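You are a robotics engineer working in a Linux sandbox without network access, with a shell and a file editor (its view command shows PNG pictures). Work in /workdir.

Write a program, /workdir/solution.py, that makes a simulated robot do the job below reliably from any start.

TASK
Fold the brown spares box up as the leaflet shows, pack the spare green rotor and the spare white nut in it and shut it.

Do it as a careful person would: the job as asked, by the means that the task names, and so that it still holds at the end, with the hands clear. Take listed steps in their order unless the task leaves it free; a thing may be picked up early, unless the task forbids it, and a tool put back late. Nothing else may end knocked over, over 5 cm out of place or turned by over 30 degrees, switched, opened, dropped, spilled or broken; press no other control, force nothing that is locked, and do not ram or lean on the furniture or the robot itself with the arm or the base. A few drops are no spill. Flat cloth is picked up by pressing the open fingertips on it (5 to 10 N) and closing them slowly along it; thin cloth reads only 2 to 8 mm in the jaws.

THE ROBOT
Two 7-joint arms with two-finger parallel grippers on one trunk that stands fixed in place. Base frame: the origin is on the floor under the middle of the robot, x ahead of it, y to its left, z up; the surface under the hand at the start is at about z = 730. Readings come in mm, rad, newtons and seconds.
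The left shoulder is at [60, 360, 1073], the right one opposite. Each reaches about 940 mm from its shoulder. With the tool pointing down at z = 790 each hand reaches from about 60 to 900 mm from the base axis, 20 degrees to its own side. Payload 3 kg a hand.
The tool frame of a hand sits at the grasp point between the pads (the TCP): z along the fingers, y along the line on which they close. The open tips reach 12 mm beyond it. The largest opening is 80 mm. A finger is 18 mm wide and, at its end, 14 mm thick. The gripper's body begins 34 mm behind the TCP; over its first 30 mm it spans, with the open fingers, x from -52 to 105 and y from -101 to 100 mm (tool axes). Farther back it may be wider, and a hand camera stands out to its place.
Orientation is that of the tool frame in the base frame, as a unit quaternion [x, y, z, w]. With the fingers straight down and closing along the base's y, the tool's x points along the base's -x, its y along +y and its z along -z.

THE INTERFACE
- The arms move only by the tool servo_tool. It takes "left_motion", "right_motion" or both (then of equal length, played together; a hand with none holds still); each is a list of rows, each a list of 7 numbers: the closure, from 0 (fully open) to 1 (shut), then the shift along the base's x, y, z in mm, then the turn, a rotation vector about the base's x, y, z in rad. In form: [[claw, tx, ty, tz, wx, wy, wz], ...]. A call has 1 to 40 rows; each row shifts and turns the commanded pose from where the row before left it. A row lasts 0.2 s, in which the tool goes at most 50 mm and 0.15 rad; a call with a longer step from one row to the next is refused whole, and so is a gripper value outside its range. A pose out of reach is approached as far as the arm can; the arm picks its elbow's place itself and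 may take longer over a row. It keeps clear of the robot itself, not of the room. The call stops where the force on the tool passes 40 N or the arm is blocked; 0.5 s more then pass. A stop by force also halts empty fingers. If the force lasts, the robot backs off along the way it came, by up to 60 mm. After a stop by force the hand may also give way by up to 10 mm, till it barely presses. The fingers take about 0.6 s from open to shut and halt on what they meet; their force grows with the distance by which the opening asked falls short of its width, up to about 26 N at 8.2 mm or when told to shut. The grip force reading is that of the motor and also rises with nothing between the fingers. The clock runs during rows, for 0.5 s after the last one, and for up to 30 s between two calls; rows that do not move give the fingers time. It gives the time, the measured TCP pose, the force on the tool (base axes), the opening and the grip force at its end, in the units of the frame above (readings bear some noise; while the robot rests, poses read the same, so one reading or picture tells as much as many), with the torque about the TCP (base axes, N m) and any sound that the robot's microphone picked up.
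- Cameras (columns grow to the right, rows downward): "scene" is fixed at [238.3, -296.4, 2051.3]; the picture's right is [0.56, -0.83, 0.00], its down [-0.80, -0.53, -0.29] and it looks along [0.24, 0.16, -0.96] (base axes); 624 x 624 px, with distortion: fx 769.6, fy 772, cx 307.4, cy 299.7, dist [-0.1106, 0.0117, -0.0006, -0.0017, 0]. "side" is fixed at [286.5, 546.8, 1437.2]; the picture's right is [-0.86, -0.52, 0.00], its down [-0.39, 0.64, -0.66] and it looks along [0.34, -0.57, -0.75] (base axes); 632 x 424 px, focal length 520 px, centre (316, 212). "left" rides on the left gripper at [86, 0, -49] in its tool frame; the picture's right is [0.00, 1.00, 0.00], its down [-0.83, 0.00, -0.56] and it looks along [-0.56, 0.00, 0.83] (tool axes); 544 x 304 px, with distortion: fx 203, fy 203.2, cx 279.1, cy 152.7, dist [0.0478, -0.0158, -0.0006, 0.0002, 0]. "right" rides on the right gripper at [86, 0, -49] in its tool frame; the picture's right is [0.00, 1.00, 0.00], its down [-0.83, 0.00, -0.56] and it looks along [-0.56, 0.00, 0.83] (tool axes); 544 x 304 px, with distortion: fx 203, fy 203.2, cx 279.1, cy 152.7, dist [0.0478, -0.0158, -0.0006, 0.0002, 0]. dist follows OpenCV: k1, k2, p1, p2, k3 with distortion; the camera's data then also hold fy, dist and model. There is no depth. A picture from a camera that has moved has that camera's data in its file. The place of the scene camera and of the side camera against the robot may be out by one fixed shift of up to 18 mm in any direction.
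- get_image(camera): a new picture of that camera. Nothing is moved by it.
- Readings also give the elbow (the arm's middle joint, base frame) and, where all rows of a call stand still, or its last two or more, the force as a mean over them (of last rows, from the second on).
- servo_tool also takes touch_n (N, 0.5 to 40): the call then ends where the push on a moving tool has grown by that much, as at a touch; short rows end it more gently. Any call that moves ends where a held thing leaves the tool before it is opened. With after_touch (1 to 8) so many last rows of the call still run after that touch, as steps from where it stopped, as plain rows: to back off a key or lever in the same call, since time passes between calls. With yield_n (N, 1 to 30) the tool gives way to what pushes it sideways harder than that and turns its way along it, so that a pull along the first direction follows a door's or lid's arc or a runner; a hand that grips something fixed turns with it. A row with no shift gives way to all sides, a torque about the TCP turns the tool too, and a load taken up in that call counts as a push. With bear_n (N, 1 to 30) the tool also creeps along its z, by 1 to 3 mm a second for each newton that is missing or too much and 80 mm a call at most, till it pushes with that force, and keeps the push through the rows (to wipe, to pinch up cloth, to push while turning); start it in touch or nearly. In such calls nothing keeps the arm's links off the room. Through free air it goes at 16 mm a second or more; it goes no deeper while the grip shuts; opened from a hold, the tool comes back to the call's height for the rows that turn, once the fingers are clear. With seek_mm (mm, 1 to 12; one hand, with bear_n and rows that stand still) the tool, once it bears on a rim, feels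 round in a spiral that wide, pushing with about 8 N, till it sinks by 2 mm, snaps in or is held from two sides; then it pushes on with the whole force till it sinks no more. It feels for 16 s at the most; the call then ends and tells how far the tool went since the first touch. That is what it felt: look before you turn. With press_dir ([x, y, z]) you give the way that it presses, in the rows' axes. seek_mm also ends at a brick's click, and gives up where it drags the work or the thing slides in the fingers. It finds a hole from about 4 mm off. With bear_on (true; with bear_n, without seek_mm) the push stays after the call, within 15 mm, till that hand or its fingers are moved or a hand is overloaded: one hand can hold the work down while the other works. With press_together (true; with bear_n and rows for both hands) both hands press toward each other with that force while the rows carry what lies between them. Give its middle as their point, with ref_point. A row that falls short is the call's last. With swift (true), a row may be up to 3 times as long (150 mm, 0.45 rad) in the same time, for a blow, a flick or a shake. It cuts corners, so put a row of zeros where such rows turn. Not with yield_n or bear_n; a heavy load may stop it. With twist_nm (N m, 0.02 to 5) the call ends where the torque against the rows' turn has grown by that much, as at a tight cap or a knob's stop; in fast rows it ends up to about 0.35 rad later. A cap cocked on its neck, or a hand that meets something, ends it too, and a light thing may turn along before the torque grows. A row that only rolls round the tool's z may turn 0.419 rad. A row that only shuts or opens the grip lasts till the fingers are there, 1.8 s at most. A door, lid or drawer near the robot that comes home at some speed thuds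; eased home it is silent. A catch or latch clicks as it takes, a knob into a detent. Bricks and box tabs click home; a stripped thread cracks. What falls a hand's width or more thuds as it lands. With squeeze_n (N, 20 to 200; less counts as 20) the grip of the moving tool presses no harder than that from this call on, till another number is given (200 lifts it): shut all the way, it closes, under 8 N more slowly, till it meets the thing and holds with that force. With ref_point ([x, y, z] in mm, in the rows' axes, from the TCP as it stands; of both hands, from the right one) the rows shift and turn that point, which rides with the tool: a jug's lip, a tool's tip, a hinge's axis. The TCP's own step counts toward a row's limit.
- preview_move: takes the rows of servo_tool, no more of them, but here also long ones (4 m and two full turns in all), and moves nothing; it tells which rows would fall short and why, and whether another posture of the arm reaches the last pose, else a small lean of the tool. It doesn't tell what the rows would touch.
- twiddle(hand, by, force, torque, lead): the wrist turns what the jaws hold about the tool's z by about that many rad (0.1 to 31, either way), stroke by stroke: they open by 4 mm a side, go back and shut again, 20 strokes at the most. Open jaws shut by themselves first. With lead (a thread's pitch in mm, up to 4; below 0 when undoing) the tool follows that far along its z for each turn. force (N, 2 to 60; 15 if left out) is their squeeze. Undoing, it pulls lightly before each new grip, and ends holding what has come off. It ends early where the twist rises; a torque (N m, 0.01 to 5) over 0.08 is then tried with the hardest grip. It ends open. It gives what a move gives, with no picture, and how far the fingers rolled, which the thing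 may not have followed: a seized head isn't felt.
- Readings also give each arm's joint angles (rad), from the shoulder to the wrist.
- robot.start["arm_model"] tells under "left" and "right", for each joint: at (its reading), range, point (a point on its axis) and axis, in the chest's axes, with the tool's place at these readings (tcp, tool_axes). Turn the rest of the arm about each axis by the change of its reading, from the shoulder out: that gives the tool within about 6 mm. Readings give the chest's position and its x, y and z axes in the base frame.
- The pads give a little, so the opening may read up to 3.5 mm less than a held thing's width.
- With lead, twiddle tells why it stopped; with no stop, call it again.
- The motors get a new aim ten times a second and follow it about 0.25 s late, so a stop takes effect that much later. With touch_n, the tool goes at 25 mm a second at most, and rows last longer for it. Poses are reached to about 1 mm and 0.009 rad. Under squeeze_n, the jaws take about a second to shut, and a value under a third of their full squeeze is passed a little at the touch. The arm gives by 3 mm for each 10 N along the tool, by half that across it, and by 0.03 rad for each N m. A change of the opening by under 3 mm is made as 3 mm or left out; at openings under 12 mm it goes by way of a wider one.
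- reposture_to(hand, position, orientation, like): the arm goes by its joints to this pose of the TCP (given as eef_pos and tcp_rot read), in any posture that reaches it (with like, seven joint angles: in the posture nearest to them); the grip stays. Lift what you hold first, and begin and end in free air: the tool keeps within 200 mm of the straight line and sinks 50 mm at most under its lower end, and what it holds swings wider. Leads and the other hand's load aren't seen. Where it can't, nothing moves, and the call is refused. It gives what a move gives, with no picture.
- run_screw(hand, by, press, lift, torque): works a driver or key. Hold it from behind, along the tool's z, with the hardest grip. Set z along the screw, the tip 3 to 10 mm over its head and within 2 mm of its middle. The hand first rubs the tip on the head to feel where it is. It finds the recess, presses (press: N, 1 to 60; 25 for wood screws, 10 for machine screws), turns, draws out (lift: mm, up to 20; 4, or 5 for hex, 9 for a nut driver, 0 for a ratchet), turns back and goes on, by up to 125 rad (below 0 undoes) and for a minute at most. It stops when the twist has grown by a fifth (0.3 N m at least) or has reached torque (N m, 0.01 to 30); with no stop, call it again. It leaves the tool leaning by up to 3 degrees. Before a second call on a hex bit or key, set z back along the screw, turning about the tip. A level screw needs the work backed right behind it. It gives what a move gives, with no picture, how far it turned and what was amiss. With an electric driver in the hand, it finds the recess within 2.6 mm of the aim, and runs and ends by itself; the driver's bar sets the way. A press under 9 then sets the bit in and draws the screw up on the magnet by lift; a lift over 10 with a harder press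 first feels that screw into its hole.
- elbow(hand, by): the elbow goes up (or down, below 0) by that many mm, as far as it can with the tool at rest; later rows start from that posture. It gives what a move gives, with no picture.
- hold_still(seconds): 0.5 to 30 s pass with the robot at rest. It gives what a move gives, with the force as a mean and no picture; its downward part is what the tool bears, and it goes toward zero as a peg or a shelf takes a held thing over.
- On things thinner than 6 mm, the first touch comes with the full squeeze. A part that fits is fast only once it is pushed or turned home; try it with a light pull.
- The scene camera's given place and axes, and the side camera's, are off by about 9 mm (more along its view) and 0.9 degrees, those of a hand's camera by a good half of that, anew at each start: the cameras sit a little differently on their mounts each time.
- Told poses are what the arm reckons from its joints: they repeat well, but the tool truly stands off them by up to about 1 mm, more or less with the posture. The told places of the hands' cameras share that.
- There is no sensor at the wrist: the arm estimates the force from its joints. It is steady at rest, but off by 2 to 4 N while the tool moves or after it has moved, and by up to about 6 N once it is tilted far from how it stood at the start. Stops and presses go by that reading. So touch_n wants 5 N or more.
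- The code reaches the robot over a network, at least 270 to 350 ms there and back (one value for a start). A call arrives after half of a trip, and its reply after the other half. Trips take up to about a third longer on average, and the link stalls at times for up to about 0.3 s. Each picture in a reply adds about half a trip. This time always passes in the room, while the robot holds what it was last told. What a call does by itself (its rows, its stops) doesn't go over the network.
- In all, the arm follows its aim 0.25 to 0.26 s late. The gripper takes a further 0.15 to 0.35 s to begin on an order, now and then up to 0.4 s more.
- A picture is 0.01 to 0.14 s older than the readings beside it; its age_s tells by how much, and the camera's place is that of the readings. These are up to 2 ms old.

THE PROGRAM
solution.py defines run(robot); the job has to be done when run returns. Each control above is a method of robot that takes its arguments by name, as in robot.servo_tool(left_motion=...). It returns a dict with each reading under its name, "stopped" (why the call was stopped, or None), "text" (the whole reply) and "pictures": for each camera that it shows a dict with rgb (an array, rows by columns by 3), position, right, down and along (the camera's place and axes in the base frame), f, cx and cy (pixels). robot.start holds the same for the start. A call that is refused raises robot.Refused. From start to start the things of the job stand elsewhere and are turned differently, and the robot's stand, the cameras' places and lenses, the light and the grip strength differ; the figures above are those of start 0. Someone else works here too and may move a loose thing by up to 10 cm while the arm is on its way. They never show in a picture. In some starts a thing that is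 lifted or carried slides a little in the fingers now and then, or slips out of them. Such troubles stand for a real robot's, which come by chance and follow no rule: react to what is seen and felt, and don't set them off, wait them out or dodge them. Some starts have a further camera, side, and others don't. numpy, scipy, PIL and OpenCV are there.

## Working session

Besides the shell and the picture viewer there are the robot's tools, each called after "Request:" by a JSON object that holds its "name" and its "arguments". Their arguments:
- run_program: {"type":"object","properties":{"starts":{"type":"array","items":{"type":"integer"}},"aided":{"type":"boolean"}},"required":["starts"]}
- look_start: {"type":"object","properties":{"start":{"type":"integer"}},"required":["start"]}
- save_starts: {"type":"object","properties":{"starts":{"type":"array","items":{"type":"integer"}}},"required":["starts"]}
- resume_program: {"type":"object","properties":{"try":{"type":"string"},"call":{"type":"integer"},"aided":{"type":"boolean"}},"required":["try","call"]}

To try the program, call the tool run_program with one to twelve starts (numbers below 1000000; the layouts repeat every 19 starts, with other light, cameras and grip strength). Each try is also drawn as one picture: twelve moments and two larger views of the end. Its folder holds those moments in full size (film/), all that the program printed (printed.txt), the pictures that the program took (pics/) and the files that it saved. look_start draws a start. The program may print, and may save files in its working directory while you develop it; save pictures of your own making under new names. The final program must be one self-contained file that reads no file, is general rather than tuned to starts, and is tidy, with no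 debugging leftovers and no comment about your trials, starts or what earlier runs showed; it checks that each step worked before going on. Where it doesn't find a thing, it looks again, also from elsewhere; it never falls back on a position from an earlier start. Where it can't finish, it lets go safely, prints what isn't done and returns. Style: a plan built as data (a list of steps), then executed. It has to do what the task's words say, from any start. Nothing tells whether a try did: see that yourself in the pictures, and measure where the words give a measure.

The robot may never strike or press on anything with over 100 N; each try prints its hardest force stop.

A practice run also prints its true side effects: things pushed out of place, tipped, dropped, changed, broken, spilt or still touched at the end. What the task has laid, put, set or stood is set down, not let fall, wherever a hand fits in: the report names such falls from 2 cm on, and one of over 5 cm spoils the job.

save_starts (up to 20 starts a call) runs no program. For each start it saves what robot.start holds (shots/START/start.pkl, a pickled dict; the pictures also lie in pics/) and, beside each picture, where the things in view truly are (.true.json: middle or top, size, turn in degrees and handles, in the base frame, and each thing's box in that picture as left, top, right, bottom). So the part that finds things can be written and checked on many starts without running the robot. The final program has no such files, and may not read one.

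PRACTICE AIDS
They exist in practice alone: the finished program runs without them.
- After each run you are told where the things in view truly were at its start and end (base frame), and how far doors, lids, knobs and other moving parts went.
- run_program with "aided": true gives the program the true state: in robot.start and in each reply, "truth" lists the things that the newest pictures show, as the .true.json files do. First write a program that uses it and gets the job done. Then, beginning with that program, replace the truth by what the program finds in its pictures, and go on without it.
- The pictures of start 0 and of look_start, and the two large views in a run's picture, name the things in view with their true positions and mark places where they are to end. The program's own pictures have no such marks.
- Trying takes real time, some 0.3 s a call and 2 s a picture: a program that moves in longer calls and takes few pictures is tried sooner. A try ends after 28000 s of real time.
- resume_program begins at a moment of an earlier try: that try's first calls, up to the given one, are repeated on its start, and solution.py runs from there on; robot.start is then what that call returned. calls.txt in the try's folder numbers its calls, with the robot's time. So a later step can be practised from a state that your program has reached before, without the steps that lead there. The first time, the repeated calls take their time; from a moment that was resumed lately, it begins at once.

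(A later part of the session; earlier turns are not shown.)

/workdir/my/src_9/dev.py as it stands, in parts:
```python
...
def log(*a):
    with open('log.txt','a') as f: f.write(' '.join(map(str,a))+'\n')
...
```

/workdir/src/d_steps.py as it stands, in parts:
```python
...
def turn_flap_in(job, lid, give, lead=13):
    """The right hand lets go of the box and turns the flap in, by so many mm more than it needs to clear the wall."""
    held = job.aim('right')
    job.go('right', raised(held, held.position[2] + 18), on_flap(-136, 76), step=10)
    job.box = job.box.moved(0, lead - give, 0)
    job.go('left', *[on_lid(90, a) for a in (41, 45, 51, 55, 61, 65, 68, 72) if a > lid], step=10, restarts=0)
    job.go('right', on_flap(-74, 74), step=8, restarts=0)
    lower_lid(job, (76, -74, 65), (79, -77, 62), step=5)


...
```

Request:
{"name": "run_program", "arguments": {"starts": [82,83,84,85,86,87,88,89], "aided": true}}

```text
start 82: the program ran to its end; ended at 799 s after 347 calls; force stops 0; side effects: none; picture: runs/143_start82/film.png
truly, at the start (base frame, mm): brown spares box middle [511.0, 92.0, 731.0], turned -6.0 degrees; spare green rotor middle [403.0, -259.0, 746.0], turned 165.0 degrees; brown spares box inside top [511.0, 93.0, 733.0], turned -6.0 degrees; spare white nut middle [475.0, -195.0, 743.0], turned 135.0 degrees; grey tray middle [431.0, -239.0, 735.0], turned 135.0 degrees; brown spares box back wall middle [522.0, 204.0, 731.0], turned to -0.0 degrees (shut 90.0, open 0.0); brown spares box left back ear middle [402.0, 216.0, 731.0], turned to 0.0 degrees (shut 90.0, open 0.0); brown spares box lid middle [533.0, 312.0, 731.0], turned to 0.0 degrees (shut 90.0, open 0.0); brown spares box inner wall middle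 [494.0, -75.0, 731.0], turned to -0.0 degrees (shut 90.0, open 0.0); brown spares box left lid wing middle [424.0, 326.0, 731.0], turned to 0.0 degrees (shut 90.0, open 0.0); brown spares box left side middle [391.0, 104.0, 731.0], turned to 0.0 degrees (shut 90.0, open 0.0); brown spares box right back ear middle [642.0, 191.0, 731.0], turned to 0.0 degrees (shut 90.0, open 0.0); brown spares box wall top middle [496.0, -48.0, 731.0], turned to -0.0 degrees (shut 90.0, open 0.0); brown spares box right lid wing middle [644.0, 304.0, 731.0], turned to 0.0 degrees (shut 90.0, open 0.0); brown spares box right side middle [631.0, 79.0, 731.0], turned to 0.0 degrees (shut 90.0, open 0.0); brown spares box front wall middle [499.0, -21.0, 731.0], turned to -0.0 degrees (shut 90.0, open 0.0)
truly, at the end (base frame, mm): brown spares box middle [531.0, 9.0, 731.0], turned -1.0 degrees; spare green rotor middle [496.0, 11.0, 745.0], turned 169.0 degrees; brown spares box inside top [531.0, 11.0, 733.0], turned -1.0 degrees; spare white nut middle [589.0, 10.0, 742.0], turned 137.0 degrees; brown spares box wall top middle [529.0, -77.0, 779.0], turned to 90.6 degrees (shut 90.0, open 0.0); brown spares box front wall middle [529.0, -80.0, 756.0], turned to 89.4 degrees (shut 90.0, open 0.0); brown spares box inner wall middle [529.0, -73.0, 756.0], turned to 88.5 degrees (shut 90.0, open 0.0); brown spares box lid flap middle [529.0, -69.0, 755.0], turned to 86.0 degrees (shut 90.0, open 0.0); brown spares box right front ear middle [596.0, -78.0, 756.0], turned to 89.6 degrees (shut 90.0, open 0.0); brown spares box left front ear middle [461.0, -75.0, 756.0], turned to 89.6 degrees (shut 90.0, open 0.0); brown spares box lid middle [531.0, 16.0, 777.0], turned to 93.8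 degrees (shut 90.0, open 0.0); brown spares box right lid wing middle [622.0, 11.0, 758.0], turned to 90.8 degrees (shut 90.0, open 0.0); brown spares box right side middle [627.0, 7.0, 756.0], turned to 90.0 degrees (shut 90.0, open 0.0); brown spares box left lid wing middle [439.0, 15.0, 758.0], turned to 91.1 degrees (shut 90.0, open 0.0); brown spares box left side middle [434.0, 11.0, 756.0], turned to 90.0 degrees (shut 90.0, open 0.0); grey tray middle [431.0, -239.0, 735.0], turned 135.0 degrees
truly, parts that move: brown spares box back wall turns from 90 (shut) to 0 (open) degrees: -0 at the start, -0.4 to 90.5 on the way, 88 at the end; brown spares box left back ear turns from 90 (shut) to 0 (open) degrees: 0 at the start, -78.9 to 170.3 on the way, 90.8 at the end; brown spares box lid turns from 90 (shut) to 0 (open) degrees: 0 at the start, -1.2 to 93.8 on the way, 93.8 at the end; brown spares box inner wall turns from 90 (shut) to 0 (open) degrees: -0 at the start, -1.1 to 100.2 on the way, 88.5 at the end; brown spares box left lid wing turns from 90 (shut) to 0 (open) degrees: 0 at the start, 0 to 172 on the way, 91.1 at the end; brown spares box left side turns from 90 (shut) to 0 (open) degrees: 0 at the start, 0 to 161.6 on the way, 90 at the end; brown spares box right back ear turns from 90 (shut) to 0 (open) degrees: 0 at the start, -78.2 to 168 on the way, 89.5 at the end; brown spares box wall top turns from 90 (shut) to 0 (open) degrees: -0 at the start, -0.8 to 91.5 on the way, 90.6 at the end
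While trying to pack the nut: the nut is not where it was seen
The box is folded, packed and shut.

start 83: the program ran to its end; ended at 701 s after 302 calls; force stops 1, the hardest at 40 N; side effects: none; picture: runs/143_start83/film.png
truly, at the start (base frame, mm): brown spares box middle [641.0, -5.0, 731.0], turned 3.0 degrees; spare green rotor middle [570.0, -367.0, 746.0], turned 75.0 degrees; brown spares box inside top [641.0, -3.0, 733.0], turned 3.0 degrees; spare white nut middle [633.0, -439.0, 743.0], turned 45.0 degrees; grey tray middle [590.0, -395.0, 735.0], turned 45.0 degrees; brown spares box left back ear middle [514.0, 100.0, 731.0], turned to 0.0 degrees (shut 90.0, open 0.0); brown spares box left side middle [520.0, -12.0, 731.0], turned to 0.0 degrees (shut 90.0, open 0.0); brown spares box left front ear middle [527.0, -127.0, 731.0], turned to -0.0 degrees (shut 90.0, open 0.0); brown spares box left lid wing middle [517.0, 212.0, 731.0], turned to 0.0 degrees (shut 90.0, open 0.0); brown spares box inner wall middle [651.0, -172.0, 731.0], turned to 0.0 degrees (shut 90.0, open 0.0); brown spares box back wall middle [634.0, 108.0, 731.0], turned to -0.0 degrees (shut 90.0, open 0.0); brown spares box wall top middle [649.0, -145.0, 731.0], turned to -0.0 degrees (shut 90.0, open 0.0); brown spares box front wall middle [647.0, -118.0, 731.0], turned to -0.0 degrees (shut 90.0, open 0.0); brown spares box lid middle [627.0, 216.0, 731.0], turned to 0.0 degrees (shut 90.0, open 0.0)
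truly, at the end (base frame, mm): brown spares box middle [594.0, 1.0, 731.0], turned -2.0 degrees; spare green rotor middle [563.0, 11.0, 745.0], turned 118.0 degrees; brown spares box inside top [594.0, 3.0, 733.0], turned -2.0 degrees; spare white nut middle [651.0, 4.0, 742.0], turned 112.0 degrees; brown spares box wall top middle [591.0, -85.0, 779.0], turned to 90.8 degrees (shut 90.0, open 0.0); brown spares box front wall middle [591.0, -88.0, 756.0], turned to 89.4 degrees (shut 90.0, open 0.0); brown spares box inner wall middle [591.0, -81.0, 756.0], turned to 88.4 degrees (shut 90.0, open 0.0); brown spares box lid flap middle [591.0, -77.0, 753.0], turned to 86.9 degrees (shut 90.0, open 0.0); brown spares box right front ear middle [659.0, -87.0, 756.0], turned to 89.6 degrees (shut 90.0, open 0.0); brown spares box left front ear middle [524.0, -82.0, 756.0], turned to 89.6 degrees (shut 90.0, open 0.0); brown spares box lid middle [594.0, 7.0, 776.0], turned to 93.2 degrees (shut 90.0, open 0.0); brown spares box right lid wing middle [686.0, 1.0, 757.0], turned to 90.7 degrees (shut 90.0, open 0.0); brown spares box right side middle [691.0, -2.0, 756.0], turned to 89.5 degrees (shut 90.0, open 0.0); brown spares box left lid wing middle [503.0, 8.0, 757.0], turned to 91.3 degrees (shut 90.0, open 0.0); brown spares box left side middle [497.0, 5.0, 756.0], turned to 89.5 degrees (shut 90.0, open 0.0); brown spares box back wall middle [597.0, 91.0, 756.0], turned to 89.1 degrees (shut 90.0, open 0.0)
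truly, parts that move: brown spares box left back ear turns from 90 (shut) to 0 (open) degrees: 0 at the start, -78.9 to 168.3 on the way, 89.5 at the end; brown spares box left side turns from 90 (shut) to 0 (open) degrees: 0 at the start, 0 to 161.3 on the way, 89.5 at the end; brown spares box left front ear turns from 90 (shut) to 0 (open) degrees: -0 at the start, -78.9 to 168.6 on the way, 89.6 at the end; brown spares box left lid wing turns from 90 (shut) to 0 (open) degrees: 0 at the start, 0 to 172 on the way, 91.3 at the end; brown spares box inner wall turns from 90 (shut) to 0 (open) degrees: 0 at the start, -1.2 to 109.6 on the way, 88.4 at the end; brown spares box back wall turns from 90 (shut) to 0 (open) degrees: -0 at the start, -0.2 to 90.5 on the way, 89.1 at the end; brown spares box wall top turns from 90 (shut) to 0 (open) degrees: -0 at the start, -0.8 to 90.8 on the way, 90.8 at the end; brown spares box front wall turns from 90 (shut) to 0 (open) degrees: -0 at the start, -0 to 91.5 on the way, 89.4 at the end
The box is folded, packed and shut.

start 84: the program ran to its end; ended at 904 s after 373 calls; force stops 6, the hardest at 44 N; side effects: none; picture: runs/143_start84/film.png
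truly, at the start (base frame, mm): brown spares box middle [498.0, 40.0, 731.0], turned -12.0 degrees; spare green rotor middle [566.0, -328.0, 746.0], turned 169.0 degrees; brown spares box inside top [499.0, 41.0, 733.0], turned -12.0 degrees; spare white nut middle [634.0, -260.0, 743.0], turned 139.0 degrees; brown spares box back wall middle [522.0, 150.0, 731.0], turned to -0.0 degrees (shut 90.0, open 0.0); brown spares box right side middle [616.0, 14.0, 731.0], turned to 0.0 degrees (shut 90.0, open 0.0); brown spares box left side middle [380.0, 65.0, 731.0], turned to 0.0 degrees (shut 90.0, open 0.0); brown spares box right back ear middle [640.0, 125.0, 731.0], turned to 0.0 degrees (shut 90.0, open 0.0); brown spares box left back ear middle [404.0, 175.0, 731.0], turned to 0.0 degrees (shut 90.0, open 0.0); grey tray middle [593.0, -307.0, 735.0], turned 139.0 degrees; brown spares box front wall middle [475.0, -71.0, 731.0], turned to -0.0 degrees (shut 90.0, open 0.0); brown spares box lid middle [545.0, 256.0, 731.0], turned to 0.0 degrees (shut 90.0, open 0.0); brown spares box wall top middle [469.0, -98.0, 731.0], turned to -0.0 degrees (shut 90.0, open 0.0); brown spares box right front ear middle [592.0, -98.0, 731.0], turned to -0.0 degrees (shut 90.0, open 0.0); brown spares box left front ear middle [356.0, -47.0, 731.0], turned to -0.0 degrees (shut 90.0, open 0.0); brown spares box right lid wing middle [654.0, 236.0, 731.0], turned to 0.0 degrees (shut 90.0, open 0.0)
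truly, at the end (base frame, mm): brown spares box middle [524.0, 61.0, 731.0], turned -2.0 degrees; spare green rotor middle [489.0, 61.0, 745.0], turned -170.0 degrees; brown spares box inside top [524.0, 63.0, 733.0], turned -2.0 degrees; spare white nut middle [581.0, 60.0, 742.0], turned 136.0 degrees; brown spares box wall top middle [521.0, -25.0, 779.0], turned to 91.0 degrees (shut 90.0, open 0.0); brown spares box front wall middle [521.0, -28.0, 756.0], turned to 89.4 degrees (shut 90.0, open 0.0); brown spares box inner wall middle [521.0, -21.0, 756.0], turned to 88.2 degrees (shut 90.0, open 0.0); brown spares box lid flap middle [521.0, -17.0, 754.0], turned to 85.9 degrees (shut 90.0, open 0.0); brown spares box right front ear middle [588.0, -27.0, 756.0], turned to 89.6 degrees (shut 90.0, open 0.0); brown spares box left front ear middle [454.0, -22.0, 756.0], turned to 89.6 degrees (shut 90.0, open 0.0); brown spares box lid middle [525.0, 68.0, 777.0], turned to 93.9 degrees (shut 90.0, open 0.0); brown spares box right lid wing middle [616.0, 61.0, 758.0], turned to 91.0 degrees (shut 90.0, open 0.0); brown spares box right side middle [621.0, 57.0, 756.0], turned to 89.5 degrees (shut 90.0, open 0.0); brown spares box left lid wing middle [433.0, 68.0, 758.0], turned to 91.2 degrees (shut 90.0, open 0.0); brown spares box left side middle [428.0, 65.0, 756.0], turned to 89.5 degrees (shut 90.0, open 0.0); brown spares box back wall middle [528.0, 151.0, 756.0], turned to 88.1 degrees (shut 90.0, open 0.0)
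truly, parts that move: brown spares box back wall turns from 90 (shut) to 0 (open) degrees: -0 at the start, -0.2 to 90.5 on the way, 88.1 at the end; brown spares box right side turns from 90 (shut) to 0 (open) degrees: 0 at the start, 0 to 160.9 on the way, 89.5 at the end; brown spares box left side turns from 90 (shut) to 0 (open) degrees: 0 at the start, 0 to 161.6 on the way, 89.5 at the end; brown spares box right back ear turns from 90 (shut) to 0 (open) degrees: 0 at the start, -78.1 to 167.3 on the way, 90.1 at the end; brown spares box left back ear turns from 90 (shut) to 0 (open) degrees: 0 at the start, -78.9 to 169.7 on the way, 89.4 at the end; brown spares box front wall turns from 90 (shut) to 0 (open) degrees: -0 at the start, -0 to 91.4 on the way, 89.4 at the end; brown spares box lid turns from 90 (shut) to 0 (open) degrees: 0 at the start, -1.3 to 93.9 on the way, 93.9 at the end; brown spares box wall top turns from 90 (shut) to 0 (open) degrees: -0 at the start, -0.9 to 91 on the way, 91 at the end
While trying to roll the front wall over the ears: stopped in row 7 (right hand): the force on the tool passed its limit at 40 N (the readings are from after the stop); the commanded pose is now the measured one
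The box is folded, packed and shut.

start 85: the program ran to its end; ended at 760 s after 322 calls; force stops 0; side effects: none; picture: runs/143_start85/film.png
truly, at the start (base frame, mm): brown spares box middle [467.0, 1.0, 731.0], turned 24.0 degrees; spare green rotor middle [490.0, -362.0, 746.0], turned -95.0 degrees; brown spares box inside top [466.0, 3.0, 733.0], turned 24.0 degrees; spare white nut middle [415.0, -302.0, 743.0], turned -125.0 degrees; grey tray middle [465.0, -338.0, 735.0], turned -125.0 degrees; brown spares box back wall middle [421.0, 105.0, 731.0], turned to -0.0 degrees (shut 90.0, open 0.0); brown spares box left back ear middle [311.0, 55.0, 731.0], turned to 0.0 degrees (shut 90.0, open 0.0); brown spares box left side middle [357.0, -48.0, 731.0], turned to 0.0 degrees (shut 90.0, open 0.0); brown spares box lid middle [378.0, 203.0, 731.0], turned to -0.0 degrees (shut 90.0, open 0.0); brown spares box inner wall middle [535.0, -152.0, 731.0], turned to -0.0 degrees (shut 90.0, open 0.0); brown spares box right back ear middle [532.0, 153.0, 731.0], turned to 0.0 degrees (shut 90.0, open 0.0); brown spares box left lid wing middle [275.0, 162.0, 731.0], turned to 0.0 degrees (shut 90.0, open 0.0); brown spares box right side middle [577.0, 50.0, 731.0], turned to 0.0 degrees (shut 90.0, open 0.0); brown spares box wall top middle [524.0, -128.0, 731.0], turned to -0.0 degrees (shut 90.0, open 0.0); brown spares box front wall middle [513.0, -103.0, 731.0], turned to -0.0 degrees (shut 90.0, open 0.0); brown spares box right lid wing middle [477.0, 251.0, 731.0], turned to 0.0 degrees (shut 90.0, open 0.0)
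truly, at the end (base frame, mm): brown spares box middle [533.0, 3.0, 731.0], turned -2.0 degrees; spare green rotor middle [511.0, 1.0, 745.0], turned -58.0 degrees; brown spares box inside top [533.0, 5.0, 733.0], turned -2.0 degrees; spare white nut middle [589.0, -1.0, 742.0], turned -92.0 degrees; brown spares box wall top middle [530.0, -83.0, 780.0], turned to 88.4 degrees (shut 90.0, open 0.0); brown spares box front wall middle [530.0, -86.0, 756.0], turned to 89.4 degrees (shut 90.0, open 0.0); brown spares box inner wall middle [531.0, -79.0, 756.0], turned to 90.8 degrees (shut 90.0, open 0.0); brown spares box lid flap middle [531.0, -75.0, 754.0], turned to 86.0 degrees (shut 90.0, open 0.0); brown spares box right front ear middle [598.0, -85.0, 756.0], turned to 89.6 degrees (shut 90.0, open 0.0); brown spares box left front ear middle [463.0, -81.0, 756.0], turned to 89.6 degrees (shut 90.0, open 0.0); brown spares box lid middle [533.0, 9.0, 776.0], turned to 93.8 degrees (shut 90.0, open 0.0); brown spares box right lid wing middle [625.0, 4.0, 758.0], turned to 91.1 degrees (shut 90.0, open 0.0); brown spares box right side middle [630.0, 0.0, 756.0], turned to 89.5 degrees (shut 90.0, open 0.0); brown spares box left lid wing middle [442.0, 10.0, 758.0], turned to 91.1 degrees (shut 90.0, open 0.0); brown spares box left side middle [436.0, 6.0, 756.0], turned to 89.5 degrees (shut 90.0, open 0.0); brown spares box back wall middle [536.0, 93.0, 756.0], turned to 88.2 degrees (shut 90.0, open 0.0)
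truly, parts that move: brown spares box back wall turns from 90 (shut) to 0 (open) degrees: -0 at the start, -0.2 to 90.5 on the way, 88.2 at the end; brown spares box left back ear turns from 90 (shut) to 0 (open) degrees: 0 at the start, -78.9 to 168.7 on the way, 89.5 at the end; brown spares box left side turns from 90 (shut) to 0 (open) degrees: 0 at the start, 0 to 161.7 on the way, 89.5 at the end; brown spares box lid turns from 90 (shut) to 0 (open) degrees: -0 at the start, -1.3 to 93.8 on the way, 93.8 at the end; brown spares box inner wall turns from 90 (shut) to 0 (open) degrees: -0 at the start, -0.5 to 116.7 on the way, 90.8 at the end; brown spares box right back ear turns from 90 (shut) to 0 (open) degrees: 0 at the start, -77.4 to 168.4 on the way, 89.5 at the end; brown spares box left lid wing turns from 90 (shut) to 0 (open) degrees: 0 at the start, 0 to 172 on the way, 91.1 at the end; brown spares box right side turns from 90 (shut) to 0 (open) degrees: 0 at the start, 0 to 160.7 on the way, 89.5 at the end
While trying to pack the nut: the nut is not where it was seen
The box is folded, packed and shut.

start 86: the program ran to its end; ended at 767 s after 319 calls; force stops 0; side effects: none; picture: runs/143_start86/film.png
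truly, at the start (base frame, mm): brown spares box middle [409.0, -62.0, 731.0], turned -19.0 degrees; spare green rotor middle [390.0, -334.0, 746.0], turned 105.0 degrees; brown spares box inside top [410.0, -60.0, 733.0], turned -19.0 degrees; spare white nut middle [481.0, -363.0, 743.0], turned 75.0 degrees; spares box leaflet middle [816.0, 3.0, 863.0], turned -77.0 degrees; brown spares box right back ear middle [560.0, 6.0, 731.0], turned to 0.0 degrees (shut 90.0, open 0.0); brown spares box right side middle [524.0, -101.0, 731.0], turned to 0.0 degrees (shut 90.0, open 0.0); brown spares box right lid wing middle [587.0, 115.0, 731.0], turned to 0.0 degrees (shut 90.0, open 0.0); grey tray middle [421.0, -348.0, 735.0], turned 75.0 degrees; brown spares box back wall middle [446.0, 45.0, 731.0], turned to -0.0 degrees (shut 90.0, open 0.0); brown spares box lid middle [481.0, 147.0, 731.0], turned to 0.0 degrees (shut 90.0, open 0.0); brown spares box right front ear middle [486.0, -210.0, 731.0], turned to -0.0 degrees (shut 90.0, open 0.0); brown spares box inner wall middle [355.0, -221.0, 731.0], turned to 0.0 degrees (shut 90.0, open 0.0); brown spares box lid flap middle [514.0, 245.0, 731.0], turned to 0.0 degrees (shut 90.0, open 0.0); brown spares box wall top middle [364.0, -195.0, 731.0], turned to -0.0 degrees (shut 90.0, open 0.0); brown spares box front wall middle [373.0, -169.0, 731.0], turned to -0.0 degrees (shut 90.0, open 0.0)
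truly, at the end (base frame, mm): brown spares box middle [527.0, -22.0, 731.0], turned -2.0 degrees; spare green rotor middle [495.0, -9.0, 745.0], turned 138.0 degrees; brown spares box inside top [527.0, -20.0, 733.0], turned -2.0 degrees; spare white nut middle [582.0, -19.0, 742.0], turned 117.0 degrees; brown spares box wall top middle [523.0, -108.0, 780.0], turned to 90.1 degrees (shut 90.0, open 0.0); brown spares box front wall middle [523.0, -111.0, 756.0], turned to 89.4 degrees (shut 90.0, open 0.0); brown spares box inner wall middle [524.0, -104.0, 756.0], turned to 89.0 degrees (shut 90.0, open 0.0); brown spares box lid flap middle [524.0, -100.0, 754.0], turned to 86.5 degrees (shut 90.0, open 0.0); brown spares box right front ear middle [591.0, -110.0, 756.0], turned to 89.6 degrees (shut 90.0, open 0.0); brown spares box left front ear middle [456.0, -105.0, 756.0], turned to 89.6 degrees (shut 90.0, open 0.0); brown spares box lid middle [527.0, -15.0, 776.0], turned to 93.5 degrees (shut 90.0, open 0.0); brown spares box right lid wing middle [618.0, -21.0, 758.0], turned to 91.0 degrees (shut 90.0, open 0.0); brown spares box right side middle [623.0, -25.0, 756.0], turned to 89.5 degrees (shut 90.0, open 0.0); brown spares box left lid wing middle [435.0, -15.0, 758.0], turned to 91.1 degrees (shut 90.0, open 0.0); brown spares box left side middle [430.0, -18.0, 756.0], turned to 89.5 degrees (shut 90.0, open 0.0); brown spares box back wall middle [530.0, 68.0, 756.0], turned to 88.6 degrees (shut 90.0, open 0.0)
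truly, parts that move: brown spares box right back ear turns from 90 (shut) to 0 (open) degrees: 0 at the start, -78.3 to 166.5 on the way, 90.1 at the end; brown spares box right side turns from 90 (shut) to 0 (open) degrees: 0 at the start, 0 to 161 on the way, 89.5 at the end; brown spares box right lid wing turns from 90 (shut) to 0 (open) degrees: 0 at the start, 0 to 172 on the way, 91 at the end; brown spares box back wall turns from 90 (shut) to 0 (open) degrees: -0 at the start, -0.2 to 90.5 on the way, 88.6 at the end; brown spares box lid turns from 90 (shut) to 0 (open) degrees: 0 at the start, -1.3 to 93.5 on the way, 93.5 at the end; brown spares box right front ear turns from 90 (shut) to 0 (open) degrees: -0 at the start, -78.4 to 165.2 on the way, 89.6 at the end; brown spares box inner wall turns from 90 (shut) to 0 (open) degrees: 0 at the start, -0.6 to 120.8 on the way, 89 at the end; brown spares box lid flap turns from 90 (shut) to 0 (open) degrees: 0 at the start, 0 to 132.5 on the way, 86.5 at the end
The box is folded, packed and shut.

start 87: the program ran to its end; ended at 696 s after 298 calls; force stops 0; side effects: none; picture: runs/143_start87/film.png
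truly, at the start (base frame, mm): brown spares box middle [611.0, 75.0, 731.0], turned -8.0 degrees; spare green rotor middle [586.0, -296.0, 746.0], turned 19.0 degrees; brown spares box inside top [612.0, 76.0, 733.0], turned -8.0 degrees; spare white nut middle [562.0, -389.0, 743.0], turned -11.0 degrees; grey tray middle [574.0, -328.0, 735.0], turned -11.0 degrees; brown spares box left side middle [492.0, 92.0, 731.0], turned to 0.0 degrees (shut 90.0, open 0.0); brown spares box left back ear middle [509.0, 204.0, 731.0], turned to 0.0 degrees (shut 90.0, open 0.0); brown spares box back wall middle [628.0, 187.0, 731.0], turned to -0.0 degrees (shut 90.0, open 0.0); brown spares box inner wall middle [587.0, -91.0, 731.0], turned to -0.0 degrees (shut 90.0, open 0.0); brown spares box left front ear middle [475.0, -21.0, 731.0], turned to -0.0 degrees (shut 90.0, open 0.0); brown spares box left lid wing middle [535.0, 313.0, 731.0], turned to 0.0 degrees (shut 90.0, open 0.0); brown spares box wall top middle [591.0, -65.0, 731.0], turned to -0.0 degrees (shut 90.0, open 0.0); brown spares box front wall middle [595.0, -37.0, 731.0], turned to -0.0 degrees (shut 90.0, open 0.0); brown spares box lid middle [644.0, 294.0, 731.0], turned to 0.0 degrees (shut 90.0, open 0.0); brown spares box right front ear middle [714.0, -57.0, 731.0], turned to -0.0 degrees (shut 90.0, open 0.0); brown spares box right side middle [731.0, 57.0, 731.0], turned to 0.0 degrees (shut 90.0, open 0.0)
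truly, at the end (base frame, mm): brown spares box middle [552.0, 42.0, 731.0], turned -1.0 degrees; spare green rotor middle [529.0, 48.0, 745.0], turned 36.0 degrees; brown spares box inside top [552.0, 43.0, 733.0], turned -1.0 degrees; spare white nut middle [609.0, 43.0, 742.0], turned 48.0 degrees; brown spares box wall top middle [550.0, -44.0, 779.0], turned to 90.7 degrees (shut 90.0, open 0.0); brown spares box front wall middle [550.0, -48.0, 756.0], turned to 89.4 degrees (shut 90.0, open 0.0); brown spares box inner wall middle [550.0, -40.0, 756.0], turned to 88.4 degrees (shut 90.0, open 0.0); brown spares box lid flap middle [551.0, -36.0, 754.0], turned to 86.6 degrees (shut 90.0, open 0.0); brown spares box right front ear middle [618.0, -46.0, 756.0], turned to 89.6 degrees (shut 90.0, open 0.0); brown spares box left front ear middle [483.0, -43.0, 756.0], turned to 89.6 degrees (shut 90.0, open 0.0); brown spares box lid middle [552.0, 48.0, 777.0], turned to 93.3 degrees (shut 90.0, open 0.0); brown spares box right lid wing middle [644.0, 43.0, 758.0], turned to 90.7 degrees (shut 90.0, open 0.0); brown spares box left lid wing middle [461.0, 47.0, 758.0], turned to 91.2 degrees (shut 90.0, open 0.0); brown spares box right side middle [649.0, 40.0, 756.0], turned to 89.4 degrees (shut 90.0, open 0.0); brown spares box left side middle [456.0, 44.0, 756.0], turned to 89.4 degrees (shut 90.0, open 0.0); brown spares box back wall middle [554.0, 131.0, 756.0], turned to 88.6 degrees (shut 90.0, open 0.0)
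truly, parts that move: brown spares box left side turns from 90 (shut) to 0 (open) degrees: 0 at the start, 0 to 161.5 on the way, 89.4 at the end; brown spares box left back ear turns from 90 (shut) to 0 (open) degrees: 0 at the start, -78.9 to 170.6 on the way, 89.5 at the end; brown spares box back wall turns from 90 (shut) to 0 (open) degrees: -0 at the start, -0.2 to 90.5 on the way, 88.6 at the end; brown spares box inner wall turns from 90 (shut) to 0 (open) degrees: -0 at the start, -0.9 to 109.6 on the way, 88.4 at the end; brown spares box left front ear turns from 90 (shut) to 0 (open) degrees: -0 at the start, -78.9 to 167.9 on the way, 89.6 at the end; brown spares box left lid wing turns from 90 (shut) to 0 (open) degrees: 0 at the start, 0 to 172 on the way, 91.2 at the end; brown spares box wall top turns from 90 (shut) to 0 (open) degrees: -0 at the start, -0.7 to 90.7 on the way, 90.7 at the end; brown spares box front wall turns from 90 (shut) to 0 (open) degrees: -0 at the start, -0 to 91.5 on the way, 89.4 at the end
The box is folded, packed and shut.

start 88: the program ran to its end; ended at 664 s after 284 calls; force stops 0; side effects: none; picture: runs/143_start88/film.png
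truly, at the start (base frame, mm): brown spares box middle [526.0, -3.0, 731.0], turned -4.0 degrees; spare green rotor middle [609.0, -348.0, 746.0], turned 41.0 degrees; brown spares box inside top [526.0, -1.0, 733.0], turned -4.0 degrees; spare white nut middle [623.0, -443.0, 743.0], turned 11.0 degrees; grey tray middle [610.0, -382.0, 735.0], turned 11.0 degrees; brown spares box left side middle [406.0, 5.0, 731.0], turned to 0.0 degrees (shut 90.0, open 0.0); brown spares box left back ear middle [413.0, 117.0, 731.0], turned to 0.0 degrees (shut 90.0, open 0.0); brown spares box back wall middle [533.0, 110.0, 731.0], turned to -0.0 degrees (shut 90.0, open 0.0); brown spares box left lid wing middle [430.0, 228.0, 731.0], turned to 0.0 degrees (shut 90.0, open 0.0); brown spares box left front ear middle [399.0, -110.0, 731.0], turned to -0.0 degrees (shut 90.0, open 0.0); brown spares box inner wall middle [516.0, -170.0, 731.0], turned to 0.0 degrees (shut 90.0, open 0.0); brown spares box lid middle [540.0, 218.0, 731.0], turned to 0.0 degrees (shut 90.0, open 0.0); brown spares box front wall middle [519.0, -116.0, 731.0], turned to -0.0 degrees (shut 90.0, open 0.0); brown spares box wall top middle [518.0, -143.0, 731.0], turned to -0.0 degrees (shut 90.0, open 0.0); brown spares box right side middle [647.0, -10.0, 731.0], turned to 0.0 degrees (shut 90.0, open 0.0); brown spares box right back ear middle [653.0, 102.0, 731.0], turned to 0.0 degrees (shut 90.0, open 0.0)
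truly, at the end (base frame, mm): brown spares box middle [525.0, -5.0, 731.0], turned -6.0 degrees; spare green rotor middle [500.0, 3.0, 745.0], turned 78.0 degrees; brown spares box inside top [525.0, -3.0, 733.0], turned -6.0 degrees; spare white nut middle [584.0, -13.0, 742.0], turned 78.0 degrees; brown spares box wall top middle [517.0, -90.0, 779.0], turned to 90.7 degrees (shut 90.0, open 0.0); brown spares box front wall middle [516.0, -94.0, 756.0], turned to 89.4 degrees (shut 90.0, open 0.0); brown spares box inner wall middle [517.0, -87.0, 756.0], turned to 88.4 degrees (shut 90.0, open 0.0); brown spares box lid flap middle [517.0, -82.0, 755.0], turned to 85.6 degrees (shut 90.0, open 0.0); brown spares box right front ear middle [584.0, -97.0, 756.0], turned to 89.6 degrees (shut 90.0, open 0.0); brown spares box left front ear middle [450.0, -84.0, 756.0], turned to 89.6 degrees (shut 90.0, open 0.0); brown spares box lid middle [526.0, 2.0, 777.0], turned to 94.1 degrees (shut 90.0, open 0.0); brown spares box right lid wing middle [617.0, -9.0, 758.0], turned to 90.5 degrees (shut 90.0, open 0.0); brown spares box right side middle [621.0, -14.0, 756.0], turned to 89.5 degrees (shut 90.0, open 0.0); brown spares box left lid wing middle [434.0, 9.0, 758.0], turned to 90.7 degrees (shut 90.0, open 0.0); brown spares box left side middle [429.0, 5.0, 756.0], turned to 89.5 degrees (shut 90.0, open 0.0); brown spares box back wall middle [534.0, 85.0, 756.0], turned to 87.6 degrees (shut 90.0, open 0.0)
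truly, parts that move: brown spares box left side turns from 90 (shut) to 0 (open) degrees: 0 at the start, 0 to 161.4 on the way, 89.5 at the end; brown spares box left back ear turns from 90 (shut) to 0 (open) degrees: 0 at the start, -78.9 to 168.4 on the way, 89.6 at the end; brown spares box back wall turns from 90 (shut) to 0 (open) degrees: -0 at the start, -0.2 to 90.5 on the way, 87.6 at the end; brown spares box left lid wing turns from 90 (shut) to 0 (open) degrees: 0 at the start, 0 to 172 on the way, 90.7 at the end; brown spares box left front ear turns from 90 (shut) to 0 (open) degrees: -0 at the start, -78.9 to 167.4 on the way, 89.6 at the end; brown spares box inner wall turns from 90 (shut) to 0 (open) degrees: 0 at the start, -1.1 to 115.6 on the way, 88.4 at the end; brown spares box lid turns from 90 (shut) to 0 (open) degrees: 0 at the start, -1.2 to 94.1 on the way, 94.1 at the end; brown spares box front wall turns from 90 (shut) to 0 (open) degrees: -0 at the start, -0 to 91.5 on the way, 89.4 at the end
The box is folded, packed and shut.

start 89: the program ran to its end; ended at 683 s after 294 calls; force stops 0; side effects: none; picture: runs/143_start89/film.png
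truly, at the start (base frame, mm): brown spares box middle [591.0, -103.0, 731.0], turned -16.0 degrees; spare green rotor middle [571.0, -460.0, 746.0], turned -115.0 degrees; brown spares box inside top [591.0, -101.0, 733.0], turned -16.0 degrees; spare white nut middle [521.0, -378.0, 743.0], turned -145.0 degrees; brown spares box left back ear middle [507.0, 40.0, 731.0], turned to 0.0 degrees (shut 90.0, open 0.0); grey tray middle [556.0, -429.0, 735.0], turned -145.0 degrees; brown spares box left side middle [475.0, -68.0, 731.0], turned to 0.0 degrees (shut 90.0, open 0.0); brown spares box left lid wing middle [548.0, 144.0, 731.0], turned to 0.0 degrees (shut 90.0, open 0.0); brown spares box inner wall middle [543.0, -263.0, 731.0], turned to 0.0 degrees (shut 90.0, open 0.0); brown spares box back wall middle [623.0, 6.0, 731.0], turned to -0.0 degrees (shut 90.0, open 0.0); brown spares box wall top middle [551.0, -238.0, 731.0], turned to -0.0 degrees (shut 90.0, open 0.0); brown spares box front wall middle [559.0, -211.0, 731.0], turned to -0.0 degrees (shut 90.0, open 0.0); brown spares box lid middle [654.0, 110.0, 731.0], turned to 0.0 degrees (shut 90.0, open 0.0); brown spares box left front ear middle [443.0, -179.0, 731.0], turned to -0.0 degrees (shut 90.0, open 0.0); brown spares box right front ear middle [674.0, -247.0, 731.0], turned to -0.0 degrees (shut 90.0, open 0.0); brown spares box lid flap middle [683.0, 209.0, 731.0], turned to 0.0 degrees (shut 90.0, open 0.0)
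truly, at the end (base frame, mm): brown spares box middle [559.0, 5.0, 731.0], turned -3.0 degrees; spare green rotor middle [539.0, 1.0, 745.0], turned -47.0 degrees; brown spares box inside top [559.0, 6.0, 733.0], turned -3.0 degrees; spare white nut middle [617.0, 3.0, 742.0], turned -99.0 degrees; brown spares box wall top middle [554.0, -81.0, 780.0], turned to 89.9 degrees (shut 90.0, open 0.0); brown spares box front wall middle [554.0, -85.0, 756.0], turned to 89.4 degrees (shut 90.0, open 0.0); brown spares box inner wall middle [554.0, -77.0, 756.0], turned to 89.3 degrees (shut 90.0, open 0.0); brown spares box lid flap middle [554.0, -73.0, 755.0], turned to 85.7 degrees (shut 90.0, open 0.0); brown spares box left front ear middle [487.0, -78.0, 756.0], turned to 89.6 degrees (shut 90.0, open 0.0); brown spares box lid middle [559.0, 12.0, 777.0], turned to 94.1 degrees (shut 90.0, open 0.0); brown spares box right lid wing middle [650.0, 4.0, 758.0], turned to 90.8 degrees (shut 90.0, open 0.0); brown spares box right side middle [655.0, 0.0, 756.0], turned to 89.5 degrees (shut 90.0, open 0.0); brown spares box left lid wing middle [467.0, 14.0, 758.0], turned to 90.7 degrees (shut 90.0, open 0.0); brown spares box left side middle [462.0, 10.0, 756.0], turned to 89.5 degrees (shut 90.0, open 0.0); brown spares box back wall middle [563.0, 95.0, 756.0], turned to 87.7 degrees (shut 90.0, open 0.0); brown spares box right back ear middle [633.0, 87.0, 756.0], turned to 89.4 degrees (shut 90.0, open 0.0)
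truly, parts that move: brown spares box left back ear turns from 90 (shut) to 0 (open) degrees: 0 at the start, -78.9 to 168.3 on the way, 89.4 at the end; brown spares box left side turns from 90 (shut) to 0 (open) degrees: 0 at the start, 0 to 161.4 on the way, 89.5 at the end; brown spares box left lid wing turns from 90 (shut) to 0 (open) degrees: 0 at the start, 0 to 172 on the way, 90.7 at the end; brown spares box inner wall turns from 90 (shut) to 0 (open) degrees: 0 at the start, -0.5 to 120.9 on the way, 89.3 at the end; brown spares box back wall turns from 90 (shut) to 0 (open) degrees: -0 at the start, -0.2 to 90.5 on the way, 87.7 at the end; brown spares box wall top turns from 90 (shut) to 0 (open) degrees: -0 at the start, -0.8 to 90.3 on the way, 89.9 at the end; brown spares box front wall turns from 90 (shut) to 0 (open) degrees: -0 at the start, -0 to 91.9 on the way, 89.4 at the end; brown spares box lid turns from 90 (shut) to 0 (open) degrees: 0 at the start, -1.2 to 94.1 on the way, 94.1 at the end
The box is folded, packed and shut.
```

```bash
cd /workdir && my/V 143; cat > my/K <<'E'
#!/bin/bash
# the tuck of each run with this prefix: residual before the tuck, then lid and flap as the fingers leave
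for d in /workdir/runs/$1*; do echo -n "$(basename $d): "; awk '/^== shut/{f=1} f' $d/log.txt | grep "turn_flap_in\|lower_lid\|free_flap" | sed -E 's/.*\|//; s/ [LR]:[a-zA-Z-]+-?[0-9]+//g; s/ (RB|LB|RW|LW|BW)=[0-9]+//g; s/ y-?[0-9]+//; s/box=-?[0-9]+,/v/' | tr '\n' '|'; echo; done
E
chmod +x my/K; my/K 143
```

```text
143_start82 worst 2.1 | slide | slide | w9.4 | w9.4 | slide | pack nut:  the nut is not where it was seen | spot nut None 4 | shut lid: The box is folded, packed and shut.
143_start83 worst 1.6 | slide | [102]press:STOP l40 | w9.9 | w9.8 | spot nut None 6 | shut lid: The box is folded, packed and shut.
143_start84 worst 1.5 | slide | [357]lock_front_wall:STOP l40 | [448]lock_front_wall:STOP r42 | [451]lock_front_wall:STOP r44 | [455]lock_front_wall:STOP r44 | [459]lock_front_wall:STOP r42 | [463]lock_front_wall:STOP r40 | roll front wal:  stopped in row 7 (right hand): the force on the tool pas | w9.7 | w9.4 | shut lid: The box is folded, packed and shut.
143_start85 worst 1.7 | slide | [317]lock_front_wall:STOP rthe held thing left  | w9.7 | w9.7 | slide | pack nut:  the nut is not where it was seen | spot nut None 4 | shut lid: The box is folded, packed and shut.
143_start86 worst 2.1 | slide | turn back ears: err -1.8,-0.9 LB=76(89) | slide | w9.4 | w9.2 | w9.2 | shut lid: The box is folded, packed and shut.
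143_start87 worst 1.2 | slide | w9.6 | w9.2 | shut lid: The box is folded, packed and shut.
143_start88 worst 1.6 | w9.8 | w9.8 | spot nut None 6 | shut lid: The box is folded, packed and shut.
143_start89 worst 1.9 | slide | w9.4 | w9.1 | shut lid: The box is folded, packed and shut.
143_start82:  LID=29 v-5| LID=70 v-8| FL=116 v-7| LID=78 v-5| LID=84 FL=94 v-4|
143_start83:  LID=28 v-9| LID=69 v-13| LID=68 FL=125 v-14| LID=76 v-12| LID=82 FL=94 v-11|
143_start84:  LID=29 v-6| LID=70 v-9| FL=116 v-9| LID=77 FL=114 v-6| LID=84 FL=94 v-5|
143_start85:  LID=27 v-11| LID=69 v-14| FL=125 v-14| LID=76 v-12| LID=82 FL=94 v-12|
143_start86:  LID=25 v-15| LID=69 v-16| LID=67 FL=126 v-17| LID=75 v-16| LID=82 FL=94 v-15|
143_start87:  LID=29 v-6| LID=70 v-10| FL=119 v-9| LID=77 v-8| LID=83 FL=94 v-6|
143_start88:  v-4| LID=70 v-6| LID=73 FL=99| LID=80 FL=94 v5| LID=86 FL=91 v3|
143_start89:  LID=29 v-6| LID=70 v-7| FL=119 v-8| LID=77 v-6| LID=84 FL=93 v-5|
```

```bash
cd /workdir && C=150 my/G 143_start88 "^== shut" 4,9; grep -h "^>> .*FL=" runs/143*/log.txt | grep -o "FL=[0-9]*([0-9]*)" | tr '\n' ' '; echo; C=170 my/G 143_start84 "^== roll" 1,200 | awk '/push|lock|press|seat|gather|>>|!!|roll/' | tail -n +4 | cut -c1-150 | head -n 52
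```

```text
[628] push_lid_over  L 30,288,71 e 0,1,0 F 2,0,1 w34.7 |
[635] push_lid_over  L 30,34,168 e 0,0,1 F -1,3,1 | BW=90 LID=31
[637] turn_flap_in  R -15,-149,83 e 0,0,0 F 0,1,1 w61.6 | RB=90 box=-1,-4 y-1
[640] turn_flap_in  L 30,-16,98 e 0,0,1 F 0,1,2 | LID=70 box=-1,-6 y-1
[643] turn_flap_in  R -15,-87,82 e 0,0,1 F -2,-1,2 w61.6 | LID=73 FL=99
[644] lower_lid  L 30,-20,86 e 0,0,1 F 0,1,3 R -15,-89,70 e 0,1,1 F -2,0,2 w61.6 | BW=89 LID=80 FL=94 box=-1,5 y-1
FL=70(68) FL=69(68) FL=72(68) FL=68(68) FL=72(68) FL=68(68) FL=69(68) FL=71(67) 
[343] push  R 50,-71,48 e 0,1,0 F 0,1,4 w56.3 | FW=89 WT=56 IW=62 RS=85 RF=93 LS=85 LF=93
[345] lock  R 50,-71,34 e 0,0,0 F 0,0,3 w44.5 | WT=65 IW=71 RS=87 LS=87
[348] lock  R 51,-82,20 e 1,0,1 F -2,-1,6 w18.2 | WT=76 IW=93 RS=88 RF=90 LS=88 LF=90
[350] lock  R 50,-83,20 e 0,2,1 F 0,4,4 w14.9 | WT=72 IW=101
[352] press  R 50,-84,20 e 3,4,11 F -1,3,22 w13.9 | IW=103
[353] press  R 50,-84,20 e 4,4,14 F 0,2,28 w13.7 |
[354] lock  R 50,-84,20 e 4,4,13 F 1,2,27 w21.6 |
[357] lock  (l F -1,2,2) R 49,-89,21 e -1,6,1 F -1,-2,3 w22.0 STOP9l 40 N | WT=67 IW=98 box=0,-9 y-1
[359] lock  L -18,117,15 e 1,-1,9 F -6,4,28 | box=0,-9 y-1
[360] lock  R 50,-93,21 e 0,2,1 F -2,5,3 w22.0 | IW=102 box=0,-9 y-1
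[362] press  R 50,-93,20 e 2,4,10 F -2,5,20 w21.8 | WT=76 IW=94 box=0,-9 y-1
[363] press  R 50,-93,20 e 4,5,16 F -2,5,31 w21.8 | box=0,-9 y-1
[364] press  R 50,-93,20 e 4,5,18 F -1,6,35 w21.8 | box=0,-9 y-1
[366] lock  R 51,-89,20 e 1,-3,1 F -1,-5,4 w22.7 | WT=71 box=0,-9 y-1
[369] lock  R 52,-91,20 e 2,-6,1 F 0,-10,6 w15.7 | IW=100 box=1,-9 y-0
[370] press  R 52,-91,20 e 5,-4,11 F 0,-9,26 w15.5 | box=1,-8 y-0
[371] press  R 52,-91,20 e 5,-4,13 F -1,-10,29 w15.5 | box=1,-8 y-0
[373] lock  R 52,-90,20 e 5,-3,11 F 2,-9,24 w22.3 | box=1,-8 y-0
[376] lock  R 50,-101,21 e 0,4,1 F -1,10,4 w22.7 | WT=70 IW=109 box=1,-9 y-1
[377] press  R 50,-101,21 e 3,6,11 F -2,9,22 w22.1 | box=1,-9 y-1
[379] press  (l F -2,2,27) R 50,-100,20 e 4,7,16 F 0,9,34 w22.1 | box=1,-9 y-1
[381] lock  R 52,-89,21 e 2,-3,1 F -2,-7,8 w22.3 | IW=94 box=1,-9 y-1
[384] lock  R 53,-91,20 e 3,-6,1 F 0,-11,4 w15.7 | WT=71 IW=101 box=1,-9 y-0
[385] press  R 53,-91,20 e 6,-4,11 F -3,-13,24 w15.1 | box=1,-9 y-0
[386] press  R 53,-91,20 e 6,-4,14 F -3,-14,33 w15.1 | box=1,-9 y-0
[388] lock  R 53,-91,21 e 6,-3,12 F 2,-12,27 w22.0 | box=1,-9 y-0
[391] lock  R 51,-99,21 e 1,4,1 F -1,9,4 w22.7 | IW=108 box=1,-9 y-0
[392] press  R 51,-99,20 e 3,6,11 F -1,8,22 w22.3 | box=1,-9 y-0
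[394] press  R 51,-99,20 e 5,7,16 F 0,8,33 w22.1 | box=1,-9 y-0
[396] lock  R 52,-88,21 e 2,-3,1 F -2,-7,5 w22.9 | WT=68 IW=96 box=1,-9 y-0
[401] roll  R 52,-86,125 e 2,-1,0 F -1,0,1 w77.6 | FW=52 WT=42 IW=64 RF=86 LF=87 box=1,-9 y-0
>> at 522,65 y-1.3 err -0.6,1.4,-0.2 FW=50(52) WT=60(42) IW=46(64) LS=89(88) RS=87(88) LF=83(87) RF=90(86) q0.94 clicks 0
[431] press  L -18,119,15 e 2,1,9 F -3,6,26 |
[439] gather  R 50,-66,72 e 0,-1,0 F 3,-2,-1 w77.9 | FW=84 IW=64 RF=89 LF=89 box=1,-1 y0 t1
[441] gather  R 50,-78,66 e 0,-1,1 F 1,-2,0 w58.5 | FW=80 box=1,-1 y0 t1
[444] gather  R 50,-71,46 e 0,-2,1 F 0,-4,0 w47.7 | FW=84 WT=17 IW=101
[446] lock  R 50,-71,44 e 0,0,10 F -7,-5,20 w49.7 | WT=26 IW=89
[448] lock  (l F 0,2,4) R 51,-72,42 e 1,10,23 F -1,-2,-1 w49.0 STOP5r 42 N | FW=77 WT=28 IW=95 box=2,5 y0
[449] lock  L -17,120,15 e 3,1,9 F 1,7,28 | WT=26 IW=97 box=2,5 y0
[451] lock  (l F 1,3,5) R 52,-72,43 e 2,10,23 F 1,-1,3 w48.4 STOP8r 44 N | box=3,5 y0
[453] lock  L -15,120,15 e 4,1,9 F 4,9,27 | box=3,5 y0
[455] lock  (l F 0,0,6) R 53,-71,43 e 3,10,23 F -1,-1,4 w48.4 STOP8r 44 N | box=4,5 y0
[457] lock  L -15,119,15 e 5,1,9 F 6,5,27 | box=4,5 y0
[459] lock  (l F 1,1,4) R 54,-71,42 e 4,10,23 F -1,-2,8 w48.4 STOP8r 42 N | box=5,6 y0
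[461] lock  L -14,118,15 e 6,0,9 F 10,1,25 | box=5,6 y0
[463] lock  (l F -1,1,6) R 54,-71,42 e 4,11,23 F -3,-2,7 w48.2 STOP7r 40 N | IW=99 box=5,6 y0
[467] roll  R 54,-72,123 e 0,-1,-1 F 0,1,1 w78.3 | FW=52 WT=34 IW=64 RF=87 LF=87 box=5,6 y0
!! While trying to roll the front wall over the ears: STOP7r 40 N (the readings are from after the stop); the commanded pose is now the measured one
>> at 527,71 y-0.9 err -0.2,0.3,0.2 FW=51(52) WT=54(34) IW=46(64) LS=90(90) RS=90(90) LF=92(87) RF=90(87) q0.94 clicks 0
[496] press  L -18,119,15 e 2,1,9 F -2,7,26 |
[505] gather  R 50,-65,72 e 0,-1,0 F 0,-2,-1 w78.7 | FW=83 RF=89 LF=89 box=0,0 y-0 t1
[506] gather  R 50,-77,66 e 0,-1,1 F -1,0,0 w59.6 | FW=78
```

```bash
cd /workdir && awk '/^\[506\]/{f=1} /^== fold the back/{f=0} f' runs/143_start84/log.txt | grep -v "reposture\|stand_back\|lift_off" | sed -E 's/_front_wall(_over)?//; s/ [LR]:body-[A-Z]+-?[0-9]+//g' | cut -c1-120 | head -n 12; echo; for d in runs/143* runs/134*; do echo -n "$(basename $d) "; awk '/^== roll/{f=1} /^== fold the back/{f=0} f' $d/log.txt | grep "lock_front_wall\|press  R" | awk '{n++} n==3{print $0}' | sed -E 's/.*(w[0-9.]+).*\|/\1/; s/ [LR]:body-[A-Z]+-?[0-9]+//g' | tr '\n' ' '; awk '/^== roll/{f=1} /^== fold the back/{f=0} f' $d/log.txt | grep "lock_front_wall\|press  R" | grep -n -m1 click | cut -d: -f1; done
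```

```text
[506] gather  R 50,-77,66 e 0,-1,1 F -1,0,0 w59.6 | FW=78
[509] gather  R 50,-70,47 e 0,-1,1 F 2,-1,2 w51.1 | FW=83 WT=41 IW=77
[510] lock  R 49,-73,34 e -1,-2,1 F 0,-2,2 w44.1 | WT=39 IW=94
[513] lock  R 50,-83,20 e 0,-1,1 F 1,-3,2 w13.7 | FW=90 WT=67 IW=107
[515] lock  R 50,-85,20 e 0,0,0 F 1,1,1 w9.2 | WT=69 IW=111
[516] press  R 50,-85,20 e 2,2,10 F 0,2,20 w9.2 |
[518] press  R 50,-85,20 e 3,2,13 F 1,1,25 w9.2 |
[519] lock  R 50,-85,20 e 3,2,11 F 3,2,20 w22.1 | IW=109
[522] lock  R 49,-93,20 e -1,1,0 F -1,6,1 w22.9 | IW=111
[523] press  R 49,-93,19 e 2,3,9 F 2,7,14 w22.5 | WT=79 IW=101
[525] press  R 49,-92,18 e 4,5,16 F 1,7,26 w22.3 heard: click, click | WT=83 IW=97
[527] lock  R 51,-86,20 e 1,-1,1 F 1,0,1 w22.1 |

143_start82 w15.1 WT=73 IW=99 4
143_start83 w9.4 WT=70 IW=110 6
143_start84 w14.9 WT=72 IW=101 47
143_start85 [319] lock_front_wall  L -18,119,15 e 1,1,9 F -5,5,28 | WT=64 IW=114 11
143_start86 w9.0 FW=91 WT=58 IW=121 7
143_start87 w9.2 WT=70 IW=110 6
143_start88 w9.2 IW=116 9
143_start89 w9.1 WT=58 IW=121 9
134_start74 w9.2 WT=69 IW=111 7
134_start77 w9.4 IW=112 9
134_start78 w9.2 IW=118 9
```

```bash
cd /workdir && sed -i 's/on_flap(-136, 76)/on_flap(-136, 70)/; s/on_flap(-74, 74)/on_flap(-74, 70)/' src/d_steps.py && my/P 143_start88 0 0 && awk '$2>612 && $2<622' runs/143_start88/calls.txt | tr '\n' ';'
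```

```text
261 614.6 s reposture_to;262 615.9 s reposture_to;263 617.7 s servo_tool;264 618.0 s get_image;265 618.5 s get_image;266 621.7 s reposture_to;
```

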